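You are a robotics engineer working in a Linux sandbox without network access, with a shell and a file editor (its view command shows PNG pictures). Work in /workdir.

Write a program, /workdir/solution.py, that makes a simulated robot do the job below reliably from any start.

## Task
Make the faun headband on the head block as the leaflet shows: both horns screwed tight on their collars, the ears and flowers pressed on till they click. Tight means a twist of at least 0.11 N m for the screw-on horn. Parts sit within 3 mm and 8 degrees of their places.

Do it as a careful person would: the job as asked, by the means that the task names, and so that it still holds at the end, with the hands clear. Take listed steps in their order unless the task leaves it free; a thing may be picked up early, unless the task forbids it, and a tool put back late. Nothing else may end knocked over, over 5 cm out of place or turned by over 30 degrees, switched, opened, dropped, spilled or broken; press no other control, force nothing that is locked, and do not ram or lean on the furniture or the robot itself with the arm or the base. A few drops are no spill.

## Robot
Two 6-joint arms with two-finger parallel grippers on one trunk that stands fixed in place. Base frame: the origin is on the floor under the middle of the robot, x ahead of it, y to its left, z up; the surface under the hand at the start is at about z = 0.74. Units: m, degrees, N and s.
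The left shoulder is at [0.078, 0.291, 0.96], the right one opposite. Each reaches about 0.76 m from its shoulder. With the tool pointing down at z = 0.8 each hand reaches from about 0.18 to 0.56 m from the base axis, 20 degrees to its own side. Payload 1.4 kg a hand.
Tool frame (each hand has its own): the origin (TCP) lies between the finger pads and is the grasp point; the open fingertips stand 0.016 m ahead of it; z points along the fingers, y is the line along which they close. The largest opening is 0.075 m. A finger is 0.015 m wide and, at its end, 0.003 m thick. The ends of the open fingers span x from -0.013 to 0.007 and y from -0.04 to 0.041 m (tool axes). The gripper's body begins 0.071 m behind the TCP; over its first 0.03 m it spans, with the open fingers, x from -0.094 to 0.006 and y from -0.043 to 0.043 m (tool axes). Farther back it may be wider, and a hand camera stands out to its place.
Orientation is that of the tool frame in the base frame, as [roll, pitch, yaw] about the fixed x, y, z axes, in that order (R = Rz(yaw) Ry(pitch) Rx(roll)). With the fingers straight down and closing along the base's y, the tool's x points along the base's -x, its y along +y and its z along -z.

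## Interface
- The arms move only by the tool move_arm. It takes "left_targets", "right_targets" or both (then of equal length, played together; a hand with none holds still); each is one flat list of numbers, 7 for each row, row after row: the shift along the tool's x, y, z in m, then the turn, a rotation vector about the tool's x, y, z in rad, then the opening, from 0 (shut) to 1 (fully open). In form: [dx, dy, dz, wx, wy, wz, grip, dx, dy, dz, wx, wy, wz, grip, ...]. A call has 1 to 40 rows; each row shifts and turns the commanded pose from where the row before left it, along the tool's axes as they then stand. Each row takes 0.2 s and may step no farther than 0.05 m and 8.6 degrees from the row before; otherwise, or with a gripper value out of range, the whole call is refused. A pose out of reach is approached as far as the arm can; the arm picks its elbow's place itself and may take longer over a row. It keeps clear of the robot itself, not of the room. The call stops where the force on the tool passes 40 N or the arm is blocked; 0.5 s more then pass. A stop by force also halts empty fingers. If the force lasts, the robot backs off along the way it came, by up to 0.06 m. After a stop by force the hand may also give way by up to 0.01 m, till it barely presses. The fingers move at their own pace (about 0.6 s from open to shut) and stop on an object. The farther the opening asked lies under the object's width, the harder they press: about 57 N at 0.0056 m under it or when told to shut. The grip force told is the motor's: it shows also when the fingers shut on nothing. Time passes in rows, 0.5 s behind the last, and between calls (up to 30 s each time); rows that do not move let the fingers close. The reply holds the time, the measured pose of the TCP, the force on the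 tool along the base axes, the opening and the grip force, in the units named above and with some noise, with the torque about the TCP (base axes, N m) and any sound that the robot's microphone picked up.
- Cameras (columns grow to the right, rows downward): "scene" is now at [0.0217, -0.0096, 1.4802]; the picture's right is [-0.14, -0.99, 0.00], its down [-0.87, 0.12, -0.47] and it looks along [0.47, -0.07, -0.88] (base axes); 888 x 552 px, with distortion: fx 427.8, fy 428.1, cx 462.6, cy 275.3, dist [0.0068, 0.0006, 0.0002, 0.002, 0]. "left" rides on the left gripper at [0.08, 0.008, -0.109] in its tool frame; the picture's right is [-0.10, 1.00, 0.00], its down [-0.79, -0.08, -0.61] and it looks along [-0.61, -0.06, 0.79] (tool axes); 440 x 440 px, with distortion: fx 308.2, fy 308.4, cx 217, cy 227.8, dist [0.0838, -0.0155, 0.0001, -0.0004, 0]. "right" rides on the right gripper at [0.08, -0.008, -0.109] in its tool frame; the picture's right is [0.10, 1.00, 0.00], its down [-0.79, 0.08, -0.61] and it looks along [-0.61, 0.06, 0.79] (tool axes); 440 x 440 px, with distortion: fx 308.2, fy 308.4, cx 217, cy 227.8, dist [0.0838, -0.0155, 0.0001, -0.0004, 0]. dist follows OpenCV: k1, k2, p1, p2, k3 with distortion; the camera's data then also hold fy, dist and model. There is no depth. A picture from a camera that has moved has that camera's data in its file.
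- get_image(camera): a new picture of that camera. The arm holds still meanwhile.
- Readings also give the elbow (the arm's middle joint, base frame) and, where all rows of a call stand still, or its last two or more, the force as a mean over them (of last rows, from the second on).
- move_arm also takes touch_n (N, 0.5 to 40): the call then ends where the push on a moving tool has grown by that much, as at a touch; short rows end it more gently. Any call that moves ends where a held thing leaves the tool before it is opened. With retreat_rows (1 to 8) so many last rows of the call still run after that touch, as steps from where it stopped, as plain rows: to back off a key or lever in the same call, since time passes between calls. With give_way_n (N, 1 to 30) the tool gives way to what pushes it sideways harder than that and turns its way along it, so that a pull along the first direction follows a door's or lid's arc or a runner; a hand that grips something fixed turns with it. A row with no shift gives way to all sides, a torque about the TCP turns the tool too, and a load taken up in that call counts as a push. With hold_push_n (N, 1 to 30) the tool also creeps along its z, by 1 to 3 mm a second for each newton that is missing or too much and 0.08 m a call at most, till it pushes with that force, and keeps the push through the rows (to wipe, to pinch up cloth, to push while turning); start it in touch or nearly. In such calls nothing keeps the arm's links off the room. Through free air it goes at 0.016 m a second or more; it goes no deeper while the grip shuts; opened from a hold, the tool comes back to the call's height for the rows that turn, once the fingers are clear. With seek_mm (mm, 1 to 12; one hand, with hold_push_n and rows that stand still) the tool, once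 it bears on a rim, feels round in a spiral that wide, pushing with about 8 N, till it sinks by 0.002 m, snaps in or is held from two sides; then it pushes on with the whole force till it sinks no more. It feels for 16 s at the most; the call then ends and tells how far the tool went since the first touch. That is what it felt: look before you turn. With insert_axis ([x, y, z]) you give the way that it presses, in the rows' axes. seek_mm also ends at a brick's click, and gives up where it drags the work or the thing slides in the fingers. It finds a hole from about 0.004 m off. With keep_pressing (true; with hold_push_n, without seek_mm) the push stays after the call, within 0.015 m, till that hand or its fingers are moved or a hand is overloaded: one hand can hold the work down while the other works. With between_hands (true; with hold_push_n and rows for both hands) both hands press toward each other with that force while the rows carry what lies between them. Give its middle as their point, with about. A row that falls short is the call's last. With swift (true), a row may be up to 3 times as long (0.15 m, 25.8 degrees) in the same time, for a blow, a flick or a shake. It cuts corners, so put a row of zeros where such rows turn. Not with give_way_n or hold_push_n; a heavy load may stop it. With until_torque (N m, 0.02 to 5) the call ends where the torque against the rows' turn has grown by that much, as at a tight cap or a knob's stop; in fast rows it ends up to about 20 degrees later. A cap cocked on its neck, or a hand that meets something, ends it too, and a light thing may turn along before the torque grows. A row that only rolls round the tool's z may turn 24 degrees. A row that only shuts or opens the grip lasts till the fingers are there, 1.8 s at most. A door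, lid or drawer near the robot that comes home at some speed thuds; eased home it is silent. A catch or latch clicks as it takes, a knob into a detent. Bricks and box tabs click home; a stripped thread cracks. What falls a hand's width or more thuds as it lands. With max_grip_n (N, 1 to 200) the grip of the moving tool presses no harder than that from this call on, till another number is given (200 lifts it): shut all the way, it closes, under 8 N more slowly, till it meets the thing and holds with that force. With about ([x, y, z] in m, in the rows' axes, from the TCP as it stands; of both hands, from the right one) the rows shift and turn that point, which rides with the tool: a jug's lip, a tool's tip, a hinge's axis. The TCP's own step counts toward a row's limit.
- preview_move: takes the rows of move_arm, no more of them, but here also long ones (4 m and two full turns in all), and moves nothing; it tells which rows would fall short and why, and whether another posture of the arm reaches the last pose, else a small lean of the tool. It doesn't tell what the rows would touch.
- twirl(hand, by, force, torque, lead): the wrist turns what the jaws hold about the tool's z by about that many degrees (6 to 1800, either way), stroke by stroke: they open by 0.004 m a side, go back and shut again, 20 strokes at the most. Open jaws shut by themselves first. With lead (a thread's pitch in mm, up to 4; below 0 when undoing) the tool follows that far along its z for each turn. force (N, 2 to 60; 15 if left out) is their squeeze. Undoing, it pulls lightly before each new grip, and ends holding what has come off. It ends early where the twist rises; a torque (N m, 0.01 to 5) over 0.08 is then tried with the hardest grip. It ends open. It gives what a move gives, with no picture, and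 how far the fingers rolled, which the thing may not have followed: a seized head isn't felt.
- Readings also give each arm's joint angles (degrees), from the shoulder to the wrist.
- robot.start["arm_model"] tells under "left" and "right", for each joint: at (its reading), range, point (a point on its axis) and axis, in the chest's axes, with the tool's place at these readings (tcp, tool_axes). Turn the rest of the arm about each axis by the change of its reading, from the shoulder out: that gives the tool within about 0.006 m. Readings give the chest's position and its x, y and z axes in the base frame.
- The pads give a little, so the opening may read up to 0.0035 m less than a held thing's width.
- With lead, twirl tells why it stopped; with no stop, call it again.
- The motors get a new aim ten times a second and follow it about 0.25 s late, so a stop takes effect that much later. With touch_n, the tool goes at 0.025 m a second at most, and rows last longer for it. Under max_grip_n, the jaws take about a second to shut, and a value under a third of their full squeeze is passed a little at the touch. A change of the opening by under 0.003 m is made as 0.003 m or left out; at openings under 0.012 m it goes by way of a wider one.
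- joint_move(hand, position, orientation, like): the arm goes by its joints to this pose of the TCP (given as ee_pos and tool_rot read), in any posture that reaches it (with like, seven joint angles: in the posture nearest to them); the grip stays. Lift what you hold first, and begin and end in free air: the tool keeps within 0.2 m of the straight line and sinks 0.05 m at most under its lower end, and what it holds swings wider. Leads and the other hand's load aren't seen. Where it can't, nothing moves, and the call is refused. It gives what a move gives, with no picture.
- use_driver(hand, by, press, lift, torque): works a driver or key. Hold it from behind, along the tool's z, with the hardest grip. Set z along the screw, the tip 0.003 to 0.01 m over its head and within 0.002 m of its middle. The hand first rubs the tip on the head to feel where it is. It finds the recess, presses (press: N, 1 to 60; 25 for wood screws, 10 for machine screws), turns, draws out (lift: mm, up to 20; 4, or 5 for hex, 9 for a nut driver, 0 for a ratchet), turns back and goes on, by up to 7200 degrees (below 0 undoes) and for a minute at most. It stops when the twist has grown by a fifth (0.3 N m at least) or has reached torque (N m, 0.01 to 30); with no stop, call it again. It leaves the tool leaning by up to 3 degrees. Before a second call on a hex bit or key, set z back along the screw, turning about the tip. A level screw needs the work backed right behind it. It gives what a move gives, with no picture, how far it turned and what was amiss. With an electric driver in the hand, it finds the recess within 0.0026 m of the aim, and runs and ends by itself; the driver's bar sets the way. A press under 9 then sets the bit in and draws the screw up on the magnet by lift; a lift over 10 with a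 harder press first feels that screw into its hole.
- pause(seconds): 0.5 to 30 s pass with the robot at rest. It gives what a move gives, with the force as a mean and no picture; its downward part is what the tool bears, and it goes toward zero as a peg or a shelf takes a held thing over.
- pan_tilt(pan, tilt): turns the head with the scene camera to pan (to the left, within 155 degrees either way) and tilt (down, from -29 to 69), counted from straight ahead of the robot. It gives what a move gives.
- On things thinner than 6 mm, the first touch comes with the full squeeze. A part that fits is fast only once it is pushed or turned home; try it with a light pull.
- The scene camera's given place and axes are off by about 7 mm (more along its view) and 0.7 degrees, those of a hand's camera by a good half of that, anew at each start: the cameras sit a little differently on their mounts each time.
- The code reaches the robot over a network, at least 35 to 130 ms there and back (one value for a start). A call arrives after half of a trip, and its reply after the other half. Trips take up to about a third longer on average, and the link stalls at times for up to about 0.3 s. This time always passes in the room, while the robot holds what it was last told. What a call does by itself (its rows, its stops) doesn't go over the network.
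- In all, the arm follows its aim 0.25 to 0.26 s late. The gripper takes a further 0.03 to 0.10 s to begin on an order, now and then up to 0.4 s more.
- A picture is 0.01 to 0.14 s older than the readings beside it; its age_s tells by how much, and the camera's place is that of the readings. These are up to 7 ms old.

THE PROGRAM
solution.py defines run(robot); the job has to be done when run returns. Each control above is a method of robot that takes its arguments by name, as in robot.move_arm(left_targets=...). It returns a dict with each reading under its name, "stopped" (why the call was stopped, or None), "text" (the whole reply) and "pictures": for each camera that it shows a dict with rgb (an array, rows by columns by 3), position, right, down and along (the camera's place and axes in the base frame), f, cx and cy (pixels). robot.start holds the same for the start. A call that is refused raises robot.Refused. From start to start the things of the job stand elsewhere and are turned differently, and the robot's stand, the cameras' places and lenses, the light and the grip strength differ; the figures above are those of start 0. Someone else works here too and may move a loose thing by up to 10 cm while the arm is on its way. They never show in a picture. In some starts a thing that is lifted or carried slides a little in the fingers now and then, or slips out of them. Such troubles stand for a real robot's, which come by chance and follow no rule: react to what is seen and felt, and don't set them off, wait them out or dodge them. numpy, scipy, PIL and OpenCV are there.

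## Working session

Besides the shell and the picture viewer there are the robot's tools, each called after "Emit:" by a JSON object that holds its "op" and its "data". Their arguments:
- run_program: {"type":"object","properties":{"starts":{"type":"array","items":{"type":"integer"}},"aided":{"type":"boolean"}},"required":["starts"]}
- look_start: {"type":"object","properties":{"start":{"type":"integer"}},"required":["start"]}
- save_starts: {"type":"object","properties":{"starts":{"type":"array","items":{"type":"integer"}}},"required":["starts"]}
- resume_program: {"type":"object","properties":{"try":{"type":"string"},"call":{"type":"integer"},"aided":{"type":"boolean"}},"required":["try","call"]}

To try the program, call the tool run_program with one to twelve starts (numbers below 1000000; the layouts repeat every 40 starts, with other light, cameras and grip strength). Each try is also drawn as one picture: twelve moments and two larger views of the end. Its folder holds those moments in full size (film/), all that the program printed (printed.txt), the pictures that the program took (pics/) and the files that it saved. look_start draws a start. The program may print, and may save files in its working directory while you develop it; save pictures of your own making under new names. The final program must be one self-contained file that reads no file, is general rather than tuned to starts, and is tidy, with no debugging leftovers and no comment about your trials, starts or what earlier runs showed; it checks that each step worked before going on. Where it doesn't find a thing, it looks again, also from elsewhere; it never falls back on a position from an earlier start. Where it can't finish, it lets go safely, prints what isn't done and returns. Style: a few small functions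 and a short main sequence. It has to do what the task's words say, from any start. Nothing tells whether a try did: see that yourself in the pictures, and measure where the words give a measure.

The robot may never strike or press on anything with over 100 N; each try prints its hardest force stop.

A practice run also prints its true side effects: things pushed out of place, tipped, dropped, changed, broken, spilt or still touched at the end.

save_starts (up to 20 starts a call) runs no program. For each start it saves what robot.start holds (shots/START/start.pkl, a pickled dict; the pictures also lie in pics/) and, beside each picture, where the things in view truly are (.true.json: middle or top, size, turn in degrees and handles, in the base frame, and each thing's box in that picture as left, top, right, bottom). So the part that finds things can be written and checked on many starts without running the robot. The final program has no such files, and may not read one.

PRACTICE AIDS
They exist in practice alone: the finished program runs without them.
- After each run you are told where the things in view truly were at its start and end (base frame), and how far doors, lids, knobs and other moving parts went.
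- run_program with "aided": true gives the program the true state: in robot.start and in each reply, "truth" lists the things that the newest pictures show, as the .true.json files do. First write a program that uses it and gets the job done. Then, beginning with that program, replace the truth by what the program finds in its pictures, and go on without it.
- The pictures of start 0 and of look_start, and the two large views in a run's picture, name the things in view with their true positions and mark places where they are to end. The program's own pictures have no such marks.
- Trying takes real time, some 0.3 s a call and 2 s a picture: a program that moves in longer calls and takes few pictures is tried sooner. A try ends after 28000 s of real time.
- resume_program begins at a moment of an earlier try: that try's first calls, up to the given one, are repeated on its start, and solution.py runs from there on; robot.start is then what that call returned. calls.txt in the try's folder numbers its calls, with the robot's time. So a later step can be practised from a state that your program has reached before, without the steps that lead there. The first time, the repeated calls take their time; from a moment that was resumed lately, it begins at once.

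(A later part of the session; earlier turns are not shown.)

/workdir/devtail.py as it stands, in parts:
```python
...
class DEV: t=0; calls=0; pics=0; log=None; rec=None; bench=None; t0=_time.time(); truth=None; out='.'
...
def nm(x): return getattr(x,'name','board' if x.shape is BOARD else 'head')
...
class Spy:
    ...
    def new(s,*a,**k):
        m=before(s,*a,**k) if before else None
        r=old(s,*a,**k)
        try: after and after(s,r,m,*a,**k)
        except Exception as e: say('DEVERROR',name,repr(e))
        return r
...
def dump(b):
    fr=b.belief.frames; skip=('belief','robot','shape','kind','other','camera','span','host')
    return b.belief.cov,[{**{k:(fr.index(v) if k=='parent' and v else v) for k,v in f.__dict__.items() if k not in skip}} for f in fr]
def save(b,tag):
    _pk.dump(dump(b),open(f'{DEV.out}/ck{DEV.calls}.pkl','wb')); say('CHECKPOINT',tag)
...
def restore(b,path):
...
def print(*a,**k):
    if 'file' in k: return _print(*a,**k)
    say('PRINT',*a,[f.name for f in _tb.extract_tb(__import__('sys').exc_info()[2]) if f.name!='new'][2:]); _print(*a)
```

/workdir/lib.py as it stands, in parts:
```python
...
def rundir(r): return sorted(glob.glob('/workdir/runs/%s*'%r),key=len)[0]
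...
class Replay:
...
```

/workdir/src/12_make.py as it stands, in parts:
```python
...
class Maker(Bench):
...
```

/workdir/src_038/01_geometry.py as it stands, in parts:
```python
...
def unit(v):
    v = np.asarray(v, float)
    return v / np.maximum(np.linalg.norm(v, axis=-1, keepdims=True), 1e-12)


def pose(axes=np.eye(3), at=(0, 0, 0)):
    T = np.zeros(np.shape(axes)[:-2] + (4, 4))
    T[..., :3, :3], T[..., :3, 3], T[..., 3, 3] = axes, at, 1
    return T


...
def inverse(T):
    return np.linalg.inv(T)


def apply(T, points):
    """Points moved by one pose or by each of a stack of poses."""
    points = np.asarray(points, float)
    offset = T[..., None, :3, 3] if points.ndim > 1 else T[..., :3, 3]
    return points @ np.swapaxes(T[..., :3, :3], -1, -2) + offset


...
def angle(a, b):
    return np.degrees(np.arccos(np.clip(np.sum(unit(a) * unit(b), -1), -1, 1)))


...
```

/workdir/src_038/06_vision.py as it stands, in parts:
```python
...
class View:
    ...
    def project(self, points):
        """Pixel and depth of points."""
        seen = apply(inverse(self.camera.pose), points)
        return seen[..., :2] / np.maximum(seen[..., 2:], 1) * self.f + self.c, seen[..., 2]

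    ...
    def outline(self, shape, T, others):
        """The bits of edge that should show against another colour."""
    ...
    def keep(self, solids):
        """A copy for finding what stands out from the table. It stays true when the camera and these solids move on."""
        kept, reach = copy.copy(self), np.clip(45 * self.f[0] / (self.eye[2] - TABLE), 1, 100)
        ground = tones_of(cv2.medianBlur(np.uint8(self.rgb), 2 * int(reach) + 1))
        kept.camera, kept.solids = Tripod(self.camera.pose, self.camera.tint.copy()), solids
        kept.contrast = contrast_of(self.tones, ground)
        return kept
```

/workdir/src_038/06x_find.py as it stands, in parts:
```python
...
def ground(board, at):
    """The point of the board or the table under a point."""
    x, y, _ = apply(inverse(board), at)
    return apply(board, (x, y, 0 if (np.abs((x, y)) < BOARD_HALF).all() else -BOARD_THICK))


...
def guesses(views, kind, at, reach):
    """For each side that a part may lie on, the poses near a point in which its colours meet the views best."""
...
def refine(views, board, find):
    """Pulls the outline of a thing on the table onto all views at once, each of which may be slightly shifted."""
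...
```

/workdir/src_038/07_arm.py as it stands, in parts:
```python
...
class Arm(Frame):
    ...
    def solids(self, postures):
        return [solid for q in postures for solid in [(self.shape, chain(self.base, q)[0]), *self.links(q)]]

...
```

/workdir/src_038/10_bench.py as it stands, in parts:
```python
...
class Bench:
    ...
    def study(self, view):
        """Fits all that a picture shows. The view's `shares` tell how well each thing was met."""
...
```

```bash
cd /workdir; python -c "
from PIL import Image
ims=[Image.open('runs/038_start56/'+n) for n in ['o020f.jpg','o266.jpg','o267.jpg']]
print([i.size for i in ims])
W=sum(i.size[0] for i in ims); H=max(i.size[1] for i in ims)
o=Image.new('RGB',(W,H)); x=0
for i in ims: o.paste(i,(x,0)); x+=i.size[0]
o.thumbnail((2000,2000)); o.save('/tmp/a.png')
"; cat src/04_models.py src/08_parts.py; cat lib.py; cat devtail.py
```

```text
[(880, 880), (880, 880), (880, 880)]


# ---------------------------------------------------------------- what the things look like

# Mean and scatter of brightness, redness and yellowness, in logarithms. 'none' only hides what lies behind it.
COLOURS = {
    'board': ((5.00, 0.04, 0.33), (0.35, 0.030, 0.08)),
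    'peg': ((4.47, 0.12, 0.47), (0.39, 0.029, 0.08)),
    'head': ((4.66, 0.11, 0.46), (0.37, 0.025, 0.08)),
    'dark': ((3.90, 0.01, 0.04), (0.45, 0.040, 0.10)),
    'hand': ((3.70, 0.02, 0.03), (0.50, 0.090, 0.14)),
    'steel': ((4.60, 0.00, 0.12), (0.50, 0.050, 0.10)),
    'brown': ((3.90, 0.18, 0.23), (0.44, 0.043, 0.08)),
    'green': ((3.90, -0.27, 0.50), (0.55, 0.120, 0.13)),
    'moss': ((4.30, -0.44, 0.67), (0.45, 0.080, 0.10)),
    'root': ((3.98, 0.14, 0.26), (0.42, 0.049, 0.12)),
    'horn': ((4.28, 0.06, 0.51), (0.44, 0.030, 0.13)),
    'tip': ((4.52, 0.02, 0.62), (0.45, 0.033, 0.13)),
    'ear': ((4.57, 0.18, 0.48), (0.31, 0.020, 0.05)),
    'lining': ((4.65, 0.26, 0.12), (0.35, 0.040, 0.06)),
    'gold': ((4.75, -0.07, 0.88), (0.38, 0.075, 0.27)),
    'yellow': ((4.50, -0.20, 1.17), (0.38, 0.090, 0.23)),
    'white': ((5.25, 0.01, 0.12), (0.32, 0.025, 0.07)),
    'red': ((3.50, 1.00, 0.10), (0.45, 0.260, 0.10)),
    'pink': ((4.14, 0.59, -0.08), (0.45, 0.120, 0.09)),
}
NUMBER = {colour: k + 1 for k, colour in enumerate(COLOURS)}
TABLE, BOARD_HALF, BOARD_THICK = 740.0, np.array([135.0, 420.0]), 9.0
REST, COLLAR_THICK, THREAD = 39.4, 9.7, 7.0
STUD, EAR_PEG, CROWN = np.array([0, 41.1, 113.4]), np.array([0, 86.0, 65.3]), np.array([0, 0, 117.7])
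VINE = np.array([(-47.1, 0, 111.6), (-44.1, 34.1, 105.6), (-35.1, 66.1, 88.6)])
MIRROR = np.array([1, -1, 1])


def both_sides(pieces):
    return pieces + [(colour, points * MIRROR) for colour, points in pieces]


def post(at, radius, height):
    return lathe([(radius, 0), (radius, height - 1), (radius - 0.8, height)], at, sides=10)


def head_shape():
    dome = [(np.cos(a), 85.3 + 65.2 * np.sin(a) ** 1.04) for a in np.radians(np.linspace(0, 87, 12))]
    cheek = np.array([(x, y, z) for x, z in ((12, 38.4), (21.5, 38.4), (17.7, 65), (22, 65)) for y in (60, 78)])
    rest = [('dark', cheek), ('dark', cheek * (-1, 1, 1)), ('dark', box((-21.5, 62, 32), (21.5, 78.7, 38.4)))]
    return Shape([('head', lathe([(1, 30.5), *dome], sides=40) * (76, 66, 1)), ('dark', lathe([(40, 12), (40, 31)])),
                  ('dark', lathe([(81.7, 0), (81.7, 11), (78.5, 12.7)], sides=48)), *both_sides(rest)], 4)


def pegs_shape():
    side = [post((-85.4, 335, 0), 4.3, 9), box((-97, 377.5, 0), (-74, 381.7, 17.5)),
            *[post((-90, y, 0), 2, 4) for y in (140, 200, 260)]]
    pegs = [*side, *[points * MIRROR for points in side],
            *[box((x - 4.3, y - 11.5, 0), (x + 4.3, y + 11.5, 18.5)) for x in (57, 93) for y in (187.3, 323.3)],
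            *[post((75, y, 0), 2.7, 7) for y in (-160, -245)], *[post((-20, y, 0), 3, 5) for y in (-150, -220)]]
    return Shape([('peg', points) for points in pegs], 3)


def band_shape():
    bow = [(70 * np.cos(a), 45.3 + 69.6 * np.sin(a), np.cos(a), np.sin(a)) for a in np.radians(range(0, 91, 10))]
    cuts = [[(x, y - d * ny, z - d * nz) for x in (-13, 13) for d in (0, 3.3)] for y, z, ny, nz in [(70, 0, 1, 0), *bow]]
    boss = lathe([(11.4, 0), (11.4, -14.3)], sides=24)
    boss[24:, 2] -= 0.8 * boss[24:, 1]
    twig = [*(VINE - 9.9 * Z), (-23.9, 72.1, 67.9), (-11.5, 71.2, 58.2)]
    leaf = np.array([(0, -2.7, 0), (0, 2.7, 0), (13.6, -3, 0), (13.6, 3, 0), (17.6, 0, 0), (13.6, 0, 2), (13.6, 0, -2)])
    side = [('brown', np.vstack(pair)) for pair in zip(cuts, cuts[1:])]
    side += [('brown', boss + STUD), ('steel', post(STUD, 3, 18.8)),
             ('brown', box((-8.8, 66, 60.3), (8.8, 95, 65.3))), ('steel', post(EAR_PEG, 3.3, 11))]
    side += [('green', rod(a, b, 2.5)) for a, b in zip(twig, twig[1:])]
    side += [('green', apply(turn(Z, 180 - yaw), leaf) + VINE[k] - 7 * Z)
             for k, yaw in ((0, 38), (1, -18), (1, 58), (2, 2), (2, 78))]
    knots = [*VINE, *(VINE[1:] * MIRROR)]
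    return Shape([*both_sides(side), ('green', lathe([(5.1, -4), (5.1, 0)], CROWN)),
                  *[('green', lathe([(5.5, -10), (5.5, 0)], at)) for at in knots],
                  *[('steel', post(at, 1.5, 8.2)) for at in [*knots, CROWN]]])


def horn_shape():
    middle = np.c_[(0, 0, 1, 3.5, 7.3, 12.7, 19.6, 26.8), np.zeros(8), np.linspace(0, 74, 8)]
    along = [Z, *unit(np.gradient(middle, axis=0))[1:]]
    rings = [apply(pose(np.c_[np.cross(Y, z), Y, z], at), lathe([(r, 0)]))
             for at, z, r in zip(middle, along, (17.1, 16.3, 14.9, 13, 10.6, 7.6, 4.5, 1.1))]
    colours = ['root'] * 2 + ['horn'] * 2 + ['tip'] * 3
    return Shape([(colour, np.vstack(rings[k:k + 2])) for k, colour in enumerate(colours)], blends=True)


def ear_shape(side):
    widths = (3.4, 8.2, 13.2, 16.8, 18.5, 17.6, 14.6, 10.2, 5.8, 1)
    leaf = lathe(zip(widths, (0, 4, 10, 18, 27, 36, 45, 54, 61, 67.1)), sides=16) * (0.3, 1, 1)
    lining = (leaf - 32 * Z) * (0.6, 0.72, 0.75) + (-2.7, 0, 32)
    return Shape([('ear', lathe([(8.5, 0), (8.5, 18), (5, 22.1)])), ('ear', apply(LEAF, leaf) * (1, side, 1)),
                  ('lining', apply(LEAF, lining) * (1, side, 1))], blends=True)


def flower_shape(bloom, colour, heart=None):
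    pieces = [('green', lathe([(6.2, 0), (6.8, 9.5)])), ('green', lathe([(6.8, 9.5), bloom[0]])), (colour, lathe(bloom))]
    return Shape(pieces + [(heart, lathe([(3.8, -1), (3.8, 0.1)], bloom[-1][1] * Z))] * bool(heart))


# Along a finger: tool z, its far edge in tool x, and its inner and outer face.
FINGER = np.array([(-74, -92, 1.2, 26), (-58, -92, 1.2, 25), (-44, -57.4, 0.9, 19.5), (-29, -37.8, 0.6, 13.3),
                   (-14, -27.5, 0.3, 7.1), (12.6, -4.9, -0.3, 2.45)])


@lru_cache(maxsize=40)
def hand_shape(opening):
    cuts = [[(x, y + opening / 2, z) for x in (far, 7.1) for y in faces] for z, far, *faces in FINGER]
    finger = [('hand' if k else 'none', np.vstack(cuts[k:k + 2])) for k in range(5)]
    return Shape([*both_sides(finger), ('none', box((-94, -45, -92), (9, 45, -58))),
                  ('none', lathe([(32, -200), (32, -92)], (-44, 0, 0))), ('none', box((64, -24, -136), (104, 24, -112)))], 4)


LEAF = shift((1.1, 6.6, 16.2)) @ turn(X, -62.3)
ROSE, DAISY = [(8.6, 11.3), (12.2, 14.6), (13.5, 21), (8.2, 23.9)], [(8.3, 12), (11.8, 14), (12.4, 20.8), (5.9, 22.8)]
HEAD, PEGS, BAND, HORN = head_shape(), pegs_shape(), band_shape(), horn_shape()
BOARD = Shape([*PEGS.pieces, *[('board', box((x, y, -BOARD_THICK), (x + 134.5, y + 140, 0)))
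                               for x in (-134.5, 0) for y in range(-420, 420, 140)]], 5)
COLLAR = Shape([('moss', lathe([(18.1, 0), (20.1, 2.8), (19.6, 6.5), (14, COLLAR_THICK)], sides=32))])
STAND = Shape([('none', box((-100, -440, 795), (161, 440, 865)))], 200)
NEIGHBOURS = Shape([('none', box((40, -900, 0), (400, -495, 125)))], 200)
LEAFLET = Shape([('white', box((0, -210, 0), (3, 210, 299)))], 8)
LINKS = [Shape([('none', lathe([(45, -35), (45, length + 35)], sides=10))], 15) for length in (UPPER_ARM, FOREARM, 85, 60)]


# ---------------------------------------------------------------- the parts and how they may be held

LIFT, BACK, SPARE, SHOVE = 25, 30, 11, 40
NEVER = np.inf
Grasps = namedtuple('Grasps', 'tools widths risks fitting')


def pinches(at, closings, width, risk=0.0, fitting=0.0):
    """Tool poses in a part's frame that pinch it at a point, coming from all sides, with the cost of using them."""
    found = []
    for y in unit(closings):
        z = unit(np.cross(y, np.cross(y, Z if abs(y[2]) < 0.99 else X)))
        for degrees in range(0, 360, 15):
            T = pose(np.c_[np.cross(y, z), y, z], at) @ turn(Y, degrees) @ shift(-PAD)
            found.append((T, width, risk, fitting))
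    return found


def touches(at, bearings):
    """For each yaw, tilt and roll, the tool pose that rests the lowest corner of the shut fingertips on a point."""
    yaw, tilt, roll = np.transpose(list(bearings))
    tools = downward(yaw, tilt, roll)
    corners = apply(tools, box((-4.9, -2.4, 12.6), (7.1, 2.4, 12.6)))
    low = corners[..., 2:] < corners[..., 2:].min(1, keepdims=True) + 0.5
    tools[:, :3, 3] = at - (corners * low).sum(1) / low.sum(1)
    return Grasps(tools, 0 * tilt, tilt / 10, 0 * tilt)


def opened(widths, spare):
    """The openings with which the fingers come; for a touch they stay shut."""
    return widths + spare * (widths > 0)


def all_round(step):
    return spin(2, np.radians(range(0, 360, step)))[..., 0]


class Kind:
    """What parts of one sort share. `downs` are the directions that may face the table, the usual ones first."""

    def __init__(self, shape, downs, grasps, turns=False, squeeze=30, steady=1, proud=0.0, top=None):
        self.shape, self.downs, self.steady, self.blunders = shape, unit(downs), steady, []
        self.turns, self.squeeze, self.proud, self.top = turns, squeeze, proud, top
        self.grasps = self.unhindered(grasps)

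    def unhindered(self, grasps):
        """The grasps in whose way the part itself does not stand."""
        grasps, tree = Grasps(*map(np.array, zip(*grasps))), cKDTree(self.shape.skin)
        for back, spare, least in ((0, 3, -1), (15, SPARE, 1.5), (BACK, SPARE, 1.5)):
            balls = apply(grasps.tools, hand_balls(opened(grasps.widths, spare)) - back * Z)
            free = (tree.query(balls, distance_upper_bound=50)[0] - HAND_BALLS[:, 3]).min(1) > least
            grasps = Grasps(*(column[free] for column in grasps))
        return grasps

    @cached_property
    def askew(self):
        """Slanted and shallow grasps, for a part that lies awkwardly."""
        skews = [(shift(PAD - back * Z) @ from_twist([*np.radians([x, 0, z]), 0, 0, 0]) @ shift(-PAD), x, (z / 10) ** 2 + back / 2)
                 for x, z in lattice((26, 39), 13) for back in (0, 3.5) if np.hypot(x, z) < 40]
        return self.unhindered((tool @ skew, width, risk + more + (slant * width / 130) ** 2, 0)
                               for tool, width, risk, _ in zip(*self.grasps) for skew, slant, more in skews)

    @cached_property
    def crowding(self):
        """For each two grasps, the cost of two hands using them at once."""
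        balls, radii = np.float32(apply(self.grasps.tools, hand_balls(self.grasps.widths + SPARE / 2))), np.float32(HAND_BALLS[:, 3])
        pads, palms = apply(self.grasps.tools, PAD), apply(self.grasps.tools, PALM)
        opposed = np.tril((distances(pads, pads) > 8) & (distances(palms, palms) > 160))
        gaps, squares = np.zeros((len(balls), len(balls))), (balls ** 2).sum(-1)
        for k, own in enumerate(balls):
            facing = np.flatnonzero(opposed[k])
            far = np.sqrt((squares[facing, :, None] + squares[k] - 2 * balls[facing] @ own.T).clip(0))
            gaps[k, facing] = gaps[facing, k] = ((far - radii).min(2) - radii).min(1)
        return np.where(gaps > 2, 16 / gaps.clip(2), NEVER)

    def resembles(self, other):
        return self.top == other.top if self.top else self is other

    def blunders_near(self, T):
        """How often a closer look has shown no such part at this place."""
        return sum(np.linalg.norm(apply(T, self.shape.centre) - at) < 15 for at in self.blunders)

    def lying(self, down, at, step=15):
        """Poses in which the part rests with its middle over a point of a surface."""
        T = pose(Rotation.align_vectors([-Z], [down])[0].as_matrix()) @ shift(-self.shape.centre)
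        T = shift(-Z * apply(T, self.shape.points)[:, 2].min()) @ T
        yaws = [0] if self.turns and abs(down[2]) > 0.99 else range(0, 360, step)
        return [shift(at) @ turn(Z, yaw) @ T for yaw in yaws]


def tilted(*degrees):
    return [(np.sin(a), 0, -np.cos(a)) for a in np.radians(degrees)]


def band_kind():
    grasps = [g for at in (STUD, STUD * MIRROR) for g in pinches(at + 10 * Z, all_round(20), 6)]
    return Kind(BAND, tilted(0, 90, -68), grasps, squeeze=57)


def horn_kind():
    waist = all_round(30) @ spin(1, np.radians(22)).T
    grasps = pinches(14 * Z, all_round(15), 32) + pinches((6.5, 0, 40), waist, 25, 3, NEVER)
    return Kind(HORN, [-Z, *(all_round(45) + 0.18 * Z)], grasps, proud=THREAD)


def ear_kind(side):
    middle, across = apply(LEAF, 25 * Z) * (1, side, 1), LEAF[:3, 1] * (1, side, 1)
    grasps = pinches(11 * Z, [X, -X], 17) + pinches(middle, [X, -X], 11, 1, 4)
    for high in (0, 2 * X, -2 * X, 4 * X, -4 * X):
        risk = np.linalg.norm(high) ** 2 / 5
        grasps += pinches(high + middle, [across, -across], 37, risk, 4)
        grasps += pinches(high + 11 * Z - side * 1.5 * Y, [Z, -Z], 22, risk / 2, NEVER)
    return Kind(ear_shape(side), [(x, 0.12 * side, 0) for x in (-1, 1)], grasps, steady=2, proud=2, top=22.1)


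def flower_kind(colour, bloom, heart=None):
    top = bloom[-1][1]
    grasps = pinches(19 * Z, all_round(15), 27) + pinches(4 * Z, all_round(30), 13, 1, NEVER) + pinches(top / 2 * Z, [Z, -Z], top, 6, NEVER)
    return Kind(flower_shape(bloom, colour, heart), tilted(0, 63, 90, 137, 180), grasps, turns=True, steady=3, proud=2, top=top)


class Part(Frame):
    """A part, and its seat in the frame of what it is fitted to.

    `stem` is the height of the pin that it goes on, `found` tells how surely it has been made out,
    `down` is the side that it was found lying on, and `tried` lists tool poses that are better not used again.
    """

    def __init__(self, host, noun, kind, seat, stem):
        super().__init__(host.belief, None, np.eye(4), spread(0, 0), kind.shape)
        self.host, self.noun, self.kind, self.seat, self.stem = host, noun, kind, shift(seat), stem
        self.found, self.down, self.pinched, self.tried, self.presses, self.done = 0, -Z, np.zeros(3), [], 0, False

    @property
    def name(self):
        return ('', 'left ', 'right ')[int(np.sign(self.seat[1, 3]))] + self.noun

    @property
    def offset(self):
        return inverse(self.host.pose @ self.seat) @ self.pose

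    @property
    def on_pin(self):
        axis, at = self.offset[:3, 2:].T
        return np.linalg.norm(at[:2]) < 2.5 and at[2] < (self.stem + self.kind.proud) / 2 and angle(axis, Z) < 8

    def overlaps(self, shape, T):
        mine, its = apply(self.pose, [self.shape.centre, *self.shape.centres]), apply(T, [shape.centre, *shape.centres])
        return distances(mine, its).min() < 11

    def go_with(self, arm, tool):
        """Notes that a hand has shut on the part with this grasp."""
        self.ride_on(arm)
        self.pinched = apply(tool, PAD)
        self.state = shift(-Y * apply(self.state, self.pinched)) @ self.state
        self.loosen(3, 1)

    def slide(self, times=1):
        """Allows for the part having slid in the fingers. The pinched point stays midway between them, and near the pads."""
        self.loosen(times * np.array([3, 5, 3]), times * np.array([2, 0.5, 2]), self.pinched)
        for k, play in enumerate((7, 0, 7)):
            along, miss = self.state[k, :3], (PAD - apply(self.state, self.pinched))[k]
            if abs(miss) >= play:
                slope = np.r_[np.cross(self.pinched, along), along] @ self.slope_from(self.parent)
                self.belief.measure(slope, miss, 1 + play / 2)


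def kit(head):
    """The parts in the order of the leaflet."""
    rim = [g for risk, z in enumerate((7.5, 9, 10.5)) for g in pinches(z * Z, all_round(15), 40, risk ** 2)]
    collar, horn = Kind(COLLAR, tilted(0, 22), rim, turns=True), horn_kind()
    pink, daisy = flower_kind('pink', ROSE), flower_kind('white', DAISY, 'gold')
    band, steps = Part(head, 'headband', band_kind(), REST * Z, 30), []
    for noun, kinds, seat, stem in [('collar', [collar] * 2, STUD, 19.5), ('horn', [horn] * 2, STUD + COLLAR_THICK * Z, 9.4),
                                    ('ear', [ear_kind(1), ear_kind(-1)], EAR_PEG, 11),
                                    ('pink rose', [pink] * 2, VINE[2], 8.2), ('daisy', [daisy] * 2, VINE[1], 8.2)]:
        steps += [(noun, kinds[0], seat, stem), (noun, kinds[1], seat * MIRROR, stem)]
    steps += [('sunflower', flower_kind('yellow', DAISY, 'root'), CROWN, 8.2),
              ('red rose', flower_kind('red', ROSE), VINE[0], 8.2)]
    return [band] + [Part(band, *step) for step in steps]
import glob,pickle,sys,time,os
exec(''.join(open(f).read() for f in sorted(glob.glob('/workdir/src/*.py')))+open('/workdir/devtail.py').read())
DEV.out='/workdir/v'
def rundir(r): return sorted(glob.glob('/workdir/runs/%s*'%r),key=len)[0]
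def records(r):
    f=open(rundir(r)+'/rec.pkl','rb'); out=[]
    while True:
        try: out.append(pickle.load(f))
        except EOFError: return out
class Replay:
    Refused=RuntimeError
    def __init__(s,r,first=0): s.rec=records(r); s.start=s.rec[0]; s.k=first
    def __getattr__(s,name):
        def f(**kw):
            s.k+=1; n,k,r=s.rec[s.k]; assert n==name,(s.k,n,name); return r
        return f
def at_call(r,call):
    """the state at the last look before this call, after studying it"""
    import re
    n=[int(m[2]) for m in re.finditer(r' c(\d+)\]  pic(\d+)',open(rundir(r)+'/log.txt').read()) if int(m[1])<=call][-1]
    b=Maker(Replay(r)); v=restore(b,f'{rundir(r)}/lk{n}.pkl'); return b,v,n
def named(b,name): return [p for p in b.parts if p.name==name][0]
print=_print


# ================================================================ development only
import pickle as _pk, time as _time, os as _os, traceback as _tb, zlib as _zl
np.set_printoptions(precision=2, suppress=True, linewidth=200)
class DEV: t=0; calls=0; pics=0; log=None; rec=None; bench=None; t0=_time.time(); truth=None; out='.'
def say(*a):
    if DEV.log is None: DEV.log=open(DEV.out+'/log.txt','w')
    print(f'[{DEV.t:6.1f} c{DEV.calls}]',*[round(float(x),2) if isinstance(x,(float,np.floating)) else x for x in a],file=DEV.log,flush=True)
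def nm(x): return getattr(x,'name','board' if x.shape is BOARD else 'head')
class Cap(BaseException): pass
DEV.cap=125
class Spy:
    def __init__(s,robot): s.r=robot; s.start=robot.start; s.Refused=robot.Refused; DEV.rec=open('rec.pkl','wb'); _pk.dump(robot.start,DEV.rec)
    def __getattr__(s,name):
        def f(**kw):
            DEV.calls+=1
            if _time.time()-DEV.t0>DEV.cap*60: say('TIMECAP'); raise Cap()
            try: r=getattr(s.r,name)(**kw)
            except s.Refused as e: say('REFUSED',name,e); _pk.dump((name,kw,str(e)),DEV.rec); raise
            DEV.t=r.get('t',DEV.t); DEV.last=r if name!='get_image' else getattr(DEV,'last',None); _pk.dump((name,kw,{k:v for k,v in r.items() if k not in('pictures','truth')}),DEV.rec); DEV.rec.flush()
            if name=='get_image': DEV.pics+=1; DEV.truth=r.get('truth')
            else:
                odd=[l for l in r['text'].splitlines() if not l.startswith(('t:','left_','right_','chest','head pan','right joints allow','left joints allow','stops so far'))]
                if odd or r['stopped']: say('  TEXT',name,r['stopped'],odd)
            return r
        return f
def overlay(b,v,sc=2):
    im=cv2.resize((255*(v.rgb[:,:,::-1]/255)**0.75).astype(np.uint8),None,fx=sc,fy=sc,interpolation=cv2.INTER_CUBIC)
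    for t in [b.board,b.head,b.leaflet,*b.arms,*[p for p in b.parts if p.found]]:
        _,uv,n,ln,*_=v.outline(t.shape,t.pose,b.solids(t)); sh=getattr(v,'shares',{}).get(t,1)
        for p,nn,l in zip(uv,n,ln):
            d=nn[::-1]*[1,-1]*min(l,4)/4
            cv2.line(im,tuple(((p-d+.5)*sc*16-8).astype(int)),tuple(((p+d+.5)*sc*16-8).astype(int)),(255,255,0) if sh is None or sh>=.4 else (0,0,255),1,cv2.LINE_AA,4)
    return np.ascontiguousarray(im if v.camera is b.scene else im[::-1,::-1])
def snap(b,v,tag=''):
    cv2.imwrite(f'{DEV.out}/o{DEV.pics:03d}{tag}.jpg',overlay(b,v),[1,85])
def wrap(cls,name,after=None,before=None):
    old=getattr(cls,name)
    def new(s,*a,**k):
        m=before(s,*a,**k) if before else None
        r=old(s,*a,**k)
        try: after and after(s,r,m,*a,**k)
        except Exception as e: say('DEVERROR',name,repr(e))
        return r
    setattr(cls,name,new)
def tw(T): t=to_twist(T); return np.r_[np.degrees(t[:3]),t[3:]].round(1)
def _look(s,v,m,*a,**k):
    cam=v.camera
    say(f' pic{DEV.pics}',cam.name,'fix',tw(inverse(m)@inverse(s.board.pose)@(cam.parent or cam).pose),' '.join(f'{nm(t).replace("left ","L").replace("right ","R")}:{x:.2f}' for t,x in v.shares.items() if x is not None)); snap(s,v)
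    whole=v.paint(s.solids()); got={}
    for t,x in v.shares.items():
        if (x or 0)>0.65:
            own=v.paint([(t.shape,t.pose)])
            for c in set(t.shape.colours)-{'none'}:
                px=(v.tones-cam.tint)[(cv2.erode(np.uint8((own==NUMBER[c])&(whole==own)),np.ones((3,3)))>0)&(v.valid>0)]
                if len(px)>8: got[str(c)]=px[np.random.default_rng(0).integers(len(px),size=40)]
    _pk.dump((cam.name,got),open(DEV.out+'/tones.pkl','ab'))
wrap(Bench,'study',_look,lambda s,v:inverse(s.board.pose)@(v.camera.parent or v.camera).pose)
wrap(Bench,'adopt',lambda s,r,m,fs:say(' adopt',[(p.name,*p.centre.round().tolist(),round(angle(p.pose[:3,2],Z))) for p in m if p.found],'missing',[p.name for p in m if not p.found],'top',max([f.score for f in fs],default=0)),lambda s,fs:[p for p in s.parts if not p.found])
wrap(Bench,'find_parts',lambda s,r,m,v:snap(s,v,'f'))
def _settle(s,r,m,T,point=(0,0,0),*a,**k): say('  settle',s.name,r,DEV.calls-m,apply(T,point)-apply(s.pose,point),tw(T@inverse(s.pose))[:3])
wrap(Arm,'settle',_settle,lambda *a,**k:DEV.calls)
def dump(b):
    fr=b.belief.frames; skip=('belief','robot','shape','kind','other','camera','span','host')
    return b.belief.cov,[{**{k:(fr.index(v) if k=='parent' and v else v) for k,v in f.__dict__.items() if k not in skip}} for f in fr]
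def save(b,tag):
    _pk.dump(dump(b),open(f'{DEV.out}/ck{DEV.calls}.pkl','wb')); say('CHECKPOINT',tag)
def _picture(s,pic,m,cam):
    _pk.dump((*dump(s),cam.name,{**pic,'rgb':cv2.imencode('.jpg',pic['rgb'],[1,97,7,0x111111])[1]},DEV.truth),open(f'{DEV.out}/lk{DEV.pics}.pkl','wb'))
wrap(Bench,'picture',_picture)
def restore(b,path):
    b.belief.cov,ds,*more=_pk.load(open(path,'rb')); fr=b.belief.frames
    for f,d in zip(fr,ds):
        f.__dict__.update({k:v for k,v in d.items() if k not in("stem","lag_weight","lag_sum")}); f.parent=None if d['parent'] is None else fr[d['parent']]
    for a in b.arms: a.shape=hand_shape(round(a.opening*4)/4)
    for p in b.parts: p.tried=p.__dict__.pop('mishaps',p.tried)
    for p in b.parts:
        p.shape=p.kind.shape
        if p.parent in b.arms and 'pinched' not in ds[fr.index(p)]: p.pinched=apply(inverse(p.state),PAD)
    nouns=[p.noun for p in b.parts]; b.parts.sort(key=lambda p:(nouns.index(p.noun),-p.seat[1,3]))
    if more:
        DEV.truth=more[2]; cam=[c for c in (b.scene,*[a.camera for a in b.arms]) if c.name==more[0]][0]
        return View({**more[1],'rgb':cv2.imdecode(more[1]['rgb'],1)},cam)
NAMES={'headband':'vine headband','collar':'moss collar','horn':'screw-on horn','left ear':'left faun ear','right ear':'right faun ear','pink rose':'pink rose','daisy':'white daisy','sunflower':'yellow sunflower','red rose':'red rose'}
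def tname(p): return [v for k,v in NAMES.items() if p.name.endswith(k)][0]
def resumed(robot,run,call):
    import glob
    d=sorted(glob.glob('/workdir/runs/%s*'%run),key=len)[0]
    class R: pass
    r=R(); r.start=_pk.load(open(d+'/rec.pkl','rb')); r.Refused=robot.Refused
    s=Spy(r); s.r=robot; b=Maker(s); restore(b,f'{d}/ck{call}.pkl'); DEV.calls=call; return b
def off(p): T=p.offset; return np.r_[np.degrees(T[:2,2]),yaw_of(T),T[:3,3]].round(1)
wrap(Arm,'fingers',lambda s,r,m,*a,**k:a[0]==0 and say('  fingers',s.name,a,'->',s.opening,DEV.last[s.name+'_finger_force']))
wrap(Planner,'plan',lambda s,r,m,*a,**k:say('PLAN',s.part.name,' | '.join(f'{l.arm.name} w{s.grasps.widths[l.grasp]} {s.grasps.tools[l.grasp][:3,2]} {l.where}' for l in r),round(yaw_of(r[-1].end))))
def _state(tag): return lambda s,r,m,*a,**k:say(tag,[p for p in a if isinstance(p,Part)][0].name,r,off([p for p in a if isinstance(p,Part)][0]),'band',off(s.band),'head',tw(s.head.state)[2:5])
for _n in('lower','is_home','has_arrived','press'): wrap(Maker,_n,_state(_n.upper()))
wrap(Maker,'pinch',None,lambda s,a,p,tool,*x:setattr(DEV,'tool',tool))
wrap(Maker,'grab',lambda s,r,m,p,*x:say('GRABBED',p.name,p.parent.name,tw(DEV.tool@p.state)))
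wrap(Planner,'touch',lambda s,r,m,*x:say('TOUCH',s.part.name,r[0].name,r[2],r[1][:3,1:3].T.ravel()))
wrap(Maker,'survey',lambda s,r,m:save(s,'survey')); wrap(Maker,'fit_on',lambda s,r,m,p:save(s,p.name+' cpu %d min %d'%(_time.process_time(),(_time.time()-DEV.t0)/60)))
wrap(Maker,'straighten',lambda s,r,m:say('STRAIGHT',off(s.band),[off(p)[5] for p in s.parts]))
wrap(Maker,'look_with_both',lambda s,r,m:[say('   off',off(p)) for p in s.parts if p.parent in s.arms])

def _push(s,*a,**k): DEV.pushing=True; return s.pose
def _pushed(s,r,m,pt,f,*a,**k): DEV.pushing=False; say('  pushed',f,apply(s.pose,pt)-apply(m,pt),tw(s.pose@inverse(m))[:3],s.heard)
wrap(Arm,'push',_pushed,_push); DEV.pushing=False
wrap(Arm,'send',lambda s,r,m,*a,**k:DEV.pushing and say('   force',DEV.last[s.name+'_ft_force']))
def _w0(s,*a): DEV.tq=[]; return a[0].pose
def _w1(s,r,m,a,h,t): say('TWIST',t,r,DEV.tq,tw(inverse(m)@a.pose),a.opening); DEV.tq=None
DEV.tq=None; wrap(Maker,'withstands',_w1,_w0); wrap(Arm,'follow',lambda s,r,m,*a,**k:DEV.tq is not None and DEV.tq.append(s.torque[2]))
DEV.sh=[]; wrap(View,'fit',lambda s,r,m,t,o,least=0:least==NEVER and t.shape is HORN and DEV.sh.append('%d:%.2f'%(yaw_of(t.offset),r or 0)))
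wrap(Maker,'has_arrived',lambda *a:(say('   horn as',*DEV.sh),DEV.sh.clear()))
_print=print
def print(*a,**k):
    if 'file' in k: return _print(*a,**k)
    say('PRINT',*a,[f.name for f in _tb.extract_tb(__import__('sys').exc_info()[2]) if f.name!='new'][2:]); _print(*a)
```

View /tmp/a.png

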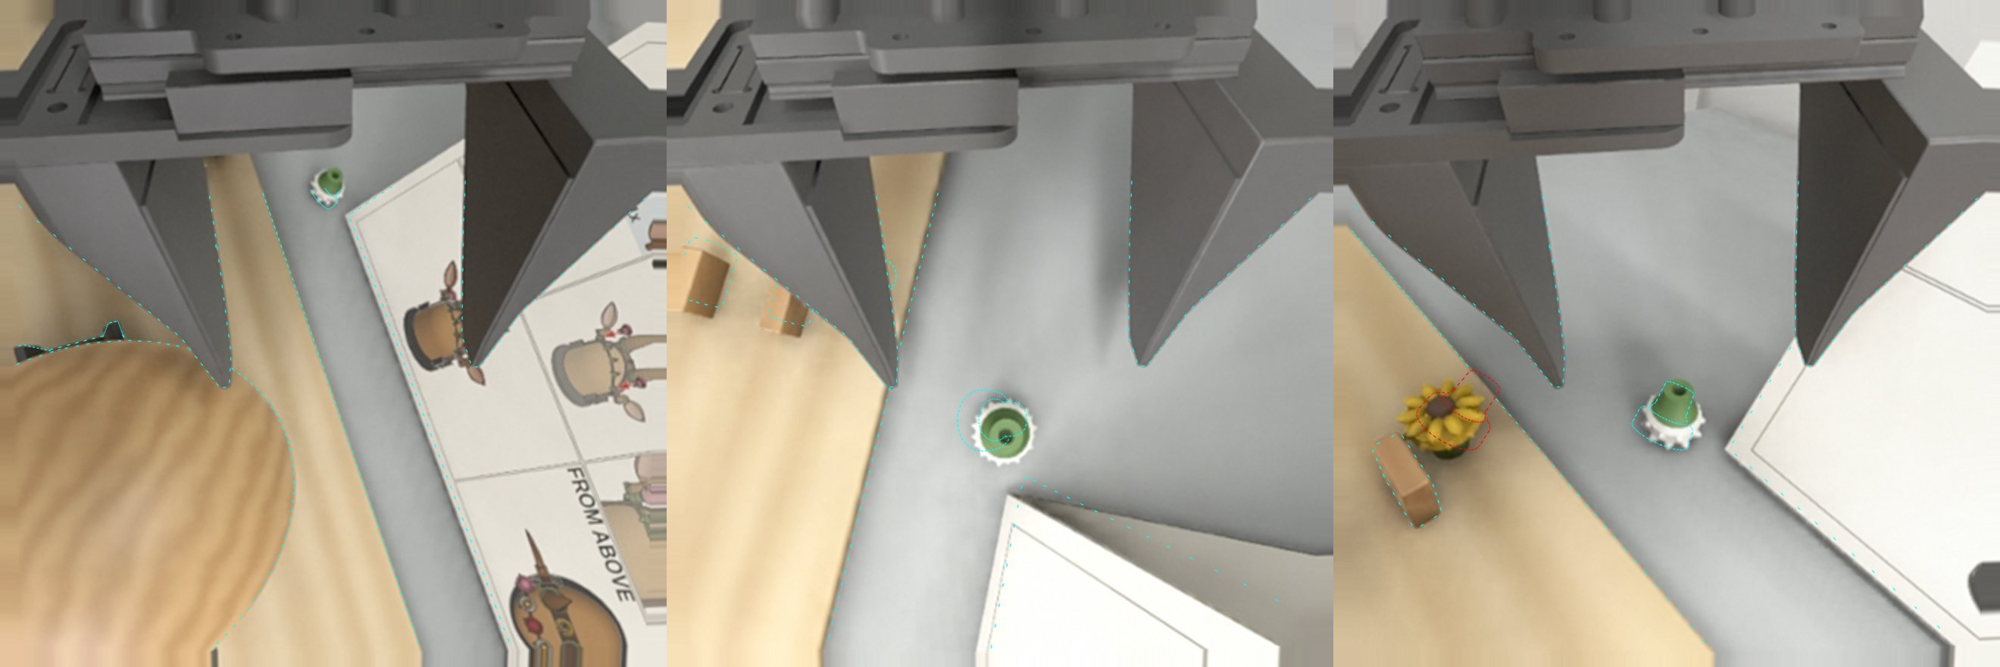

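```bash
cd /workdir; cat > d1.py <<'E'
exec(open('lib.py').read())
R='038_start56'
views=[]
for n in (266,267):
    b=Maker(Replay(R)); v=restore(b,f'{rundir(R)}/lk{n}.pkl'); 
    p=[p for p in b.parts if p.noun=='daisy' and not p.done]
    print(n,[(x.name,x.found,x.centre) for x in p])
    part=p[0]
    b.study(v); print({nm(t):round(x,2) for t,x in v.shares.items()})
    views.append(v.keep(b.solids(part)))
print([t for t in DEV.truth if 'daisy' in str(t)])
at=part.centre
rough=guesses(views,part.kind,ground(b.board.pose,at),15+part.kind.shape.radius/5)
tiles=[]
for f in rough:
    r=refine(views,b.board.pose,f)
    print(round(f.score,2),apply(f.pose,f.kind.shape.centre),round(angle(f.pose[:3,2],Z)),'->',round(r.score,2),apply(r.pose,f.kind.shape.centre),round(angle(r.pose[:3,2],Z)))
r=refine(views,b.board.pose,rough[-1])
for v in views:
    c=v.project(apply(r.pose,r.kind.shape.centre))[0].astype(int); sc=10; h=40
    im=cv2.resize(np.uint8(v.rgb[c[1]-h:c[1]+h,c[0]-h:c[0]+h,::-1]),None,fx=sc,fy=sc,interpolation=cv2.INTER_CUBIC)
    o=v.outline(r.kind.shape,r.pose,v.solids)
    for p in o.pixels: cv2.circle(im,tuple(((p-c+h+.5)*sc).astype(int)),2,(255,0,0),-1)
    tiles.append(im); print('mm/px',v.project(apply(r.pose,r.kind.shape.centre))[1]/v.f[0], v.camera.tint)
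cv2.imwrite('/tmp/a.png',np.hstack(tiles))
pickle.dump((views[0].rgb,views[1].rgb),open('/tmp/dv.pkl','wb'))
E
export OMP_NUM_THREADS=1; python d1.py
```

```text
266 [('left daisy', np.float64(0.242337079205119), array([618.92, 220.93, 750.  ])), ('right daisy', np.float64(0.710190193153148), array([ 377.93, -256.95,  757.13]))]
{'board': np.float64(0.64), 'left daisy': np.float64(0.44)}
267 [('left daisy', np.float64(0.242337079205119), array([618.85, 221.  , 750.03])), ('right daisy', np.float64(0.710190193153148), array([ 377.92, -256.91,  757.15]))]
{'board': np.float64(0.94), 'left daisy': np.float64(0.55), 'sunflower': np.float64(0.3)}
[{'name': 'white daisy', 'centre': [0.616, 0.231, 0.752], 'size': [0.028, 0.028, 0.024], 'yaw': -34.0, 'tilt': 180, 'foot_top_z': [0.74, 0.765]}, {'name': 'white daisy', 'centre': [0.382, -0.253, 0.761], 'size': [0.028, 0.028, 0.024], 'yaw': 60.0, 'tilt': 0, 'foot_top_z': [0.749, 0.773]}]
-0.02 [618.73 232.99 755.59] 0 -> 0.03 [621.49 234.77 747.88] 8
0.12 [621.73 222.49 754.86] 63 -> 0.08 [623.32 223.65 747.16] 61
0.11 [621.73 223.99 754.86] 63 -> 0.07 [624.36 224.6  747.4 ] 57
0.21 [621.73 223.99 756.54] 90 -> 0.16 [623.3  224.69 749.79] 102
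0.21 [621.73 222.49 756.54] 90 -> 0.14 [623.53 221.95 750.83] 109
0.25 [621.73 214.99 754.93] 137 -> 0.19 [622.58 215.53 750.48] 146
0.25 [621.73 214.99 754.93] 137 -> 0.18 [622.58 214.68 751.06] 138
0.23 [621.73 220.99 751.09] 180 -> 0.18 [622.37 220.92 747.5 ] 176
mm/px 0.6154831605729102 [ 0.31 -0.01 -0.06]
mm/px 0.6291875300702408 [ 0.06 -0.01 -0.03]
```

View /tmp/a.png

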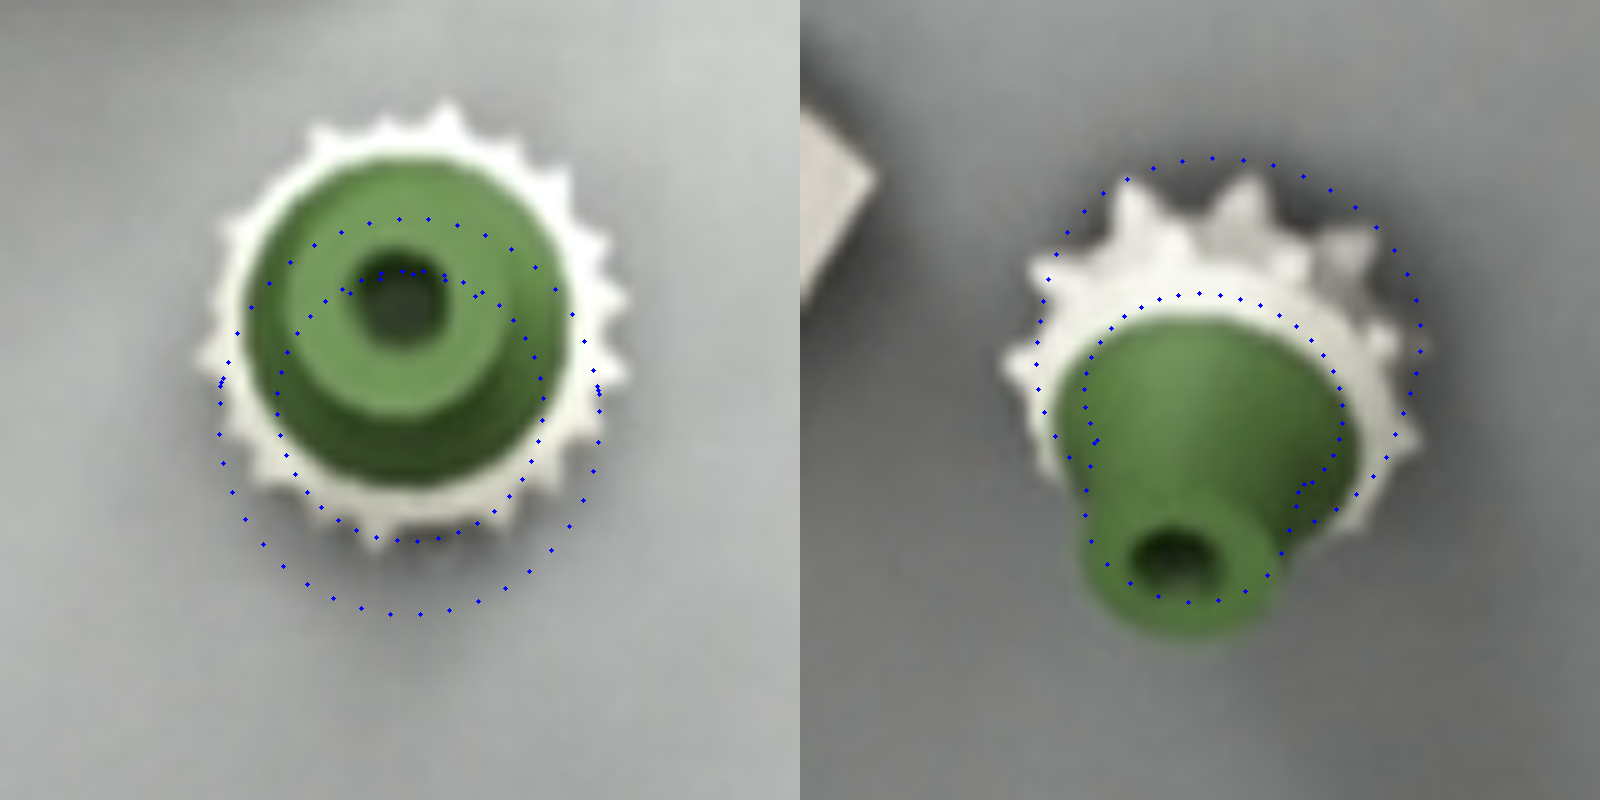

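```bash
cd /workdir; cat > d2.py <<'E'
exec(open('lib.py').read())
import re
rows=[]
for R in ['038_start55','038_start54','038_start53']:
    log=open(rundir(R)+'/log.txt').read()
    b=Maker(Replay(R))
    for noun,tag in (('daisy','Ldaisy'),('sunflower','sunflower'),('pink rose','Lpink rose'),('red rose','red rose')):
        bestv=None
        for m in re.finditer(r' pic(\d+) (left|right) .*'+tag+r':(\d\.\d+)',log):
            if float(m[3])<0.6: continue
            v=restore(b,f'{rundir(R)}/lk{m[1]}.pkl')
            p=[p for p in b.parts if p.noun==noun][0]
            ray=apply(inverse(p.pose),v.eye); el=np.degrees(np.arcsin(unit(ray)[2]))
            if p.parent in b.arms and np.linalg.norm(ray)<260: rows.append((R,int(m[1]),noun,round(el),round(np.linalg.norm(ray))))
pickle.dump(rows,open('/tmp/rows.pkl','wb'))
for noun in ('daisy','sunflower','pink rose','red rose'):
    print(sorted([r for r in rows if r[2]==noun],key=lambda r:r[3])[:8])
E
export OMP_NUM_THREADS=1; time python d2.py; grep -l "w13" runs/03[248]*/log.txt
```

```text
[('038_start54', 271, 'daisy', 8, 154), ('038_start54', 269, 'daisy', 9, 155), ('038_start53', 269, 'daisy', 9, 146), ('038_start54', 264, 'daisy', 10, 154), ('038_start54', 263, 'daisy', 15, 156), ('038_start53', 268, 'daisy', 16, 148), ('038_start55', 269, 'daisy', 33, 153), ('038_start55', 270, 'daisy', 34, 153)]
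[('038_start55', 308, 'sunflower', -62, 118), ('038_start55', 307, 'sunflower', -60, 119), ('038_start55', 313, 'sunflower', 4, 143), ('038_start55', 314, 'sunflower', 4, 142), ('038_start55', 316, 'sunflower', 7, 143), ('038_start55', 318, 'sunflower', 9, 143), ('038_start55', 320, 'sunflower', 10, 143), ('038_start55', 322, 'sunflower', 10, 143)]
[('038_start54', 236, 'pink rose', 4, 140), ('038_start54', 238, 'pink rose', 4, 139), ('038_start54', 240, 'pink rose', 4, 139), ('038_start54', 233, 'pink rose', 5, 138), ('038_start54', 234, 'pink rose', 5, 138), ('038_start53', 228, 'pink rose', 14, 240), ('038_start55', 235, 'pink rose', 16, 244), ('038_start55', 237, 'pink rose', 16, 245)]
[('038_start54', 313, 'red rose', 3, 244), ('038_start53', 349, 'red rose', 3, 148), ('038_start53', 350, 'red rose', 3, 148), ('038_start55', 332, 'red rose', 4, 244), ('038_start55', 334, 'red rose', 4, 244), ('038_start55', 336, 'red rose', 4, 245), ('038_start55', 338, 'red rose', 5, 246), ('038_start54', 314, 'red rose', 5, 244)]
runs/032_start31/log.txt
real	0m16.979s
user	0m15.786s
sys	0m1.100s
```

```bash
cd /workdir; cat > d3.py <<'E'
exec(open('lib.py').read())
tiles=[]
for R,n,noun in [('038_start54',264,'daisy'),('038_start53',268,'daisy'),('038_start55',308,'sunflower'),('038_start55',313,'sunflower'),('038_start54',233,'pink rose'),('038_start53',349,'red rose')]:
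    b=Maker(Replay(R)); v=restore(b,f'{rundir(R)}/lk{n}.pkl'); b.study(v)
    p=[p for p in b.parts if p.noun==noun][0]
    c=v.project(p.centre)[0].astype(int); sc=6; h=50
    rgb=np.pad(v.rgb,((h,h),(h,h),(0,0)))
    im=cv2.resize(np.uint8(255*(rgb[c[1]:c[1]+2*h,c[0]:c[0]+2*h,::-1]/255)**.7),None,fx=sc,fy=sc,interpolation=cv2.INTER_CUBIC)
    o=v.outline(p.shape,p.pose,b.solids(p))
    for q in o.pixels: cv2.circle(im,tuple(((q-c+h+.5)*sc).astype(int)),2,(255,0,0),-1)
    tiles.append(im[::-1,::-1]); print(v.shares.get(p))
cv2.imwrite('/tmp/a.png',np.vstack([np.hstack(tiles[:3]),np.hstack(tiles[3:])]))
E
export OMP_NUM_THREADS=1; python d3.py
```

```text
0.6584818393767645
0.6554281468707763
0.6765102941308869
0.8689356582297354
0.8393690338348229
0.8324078659954471
```

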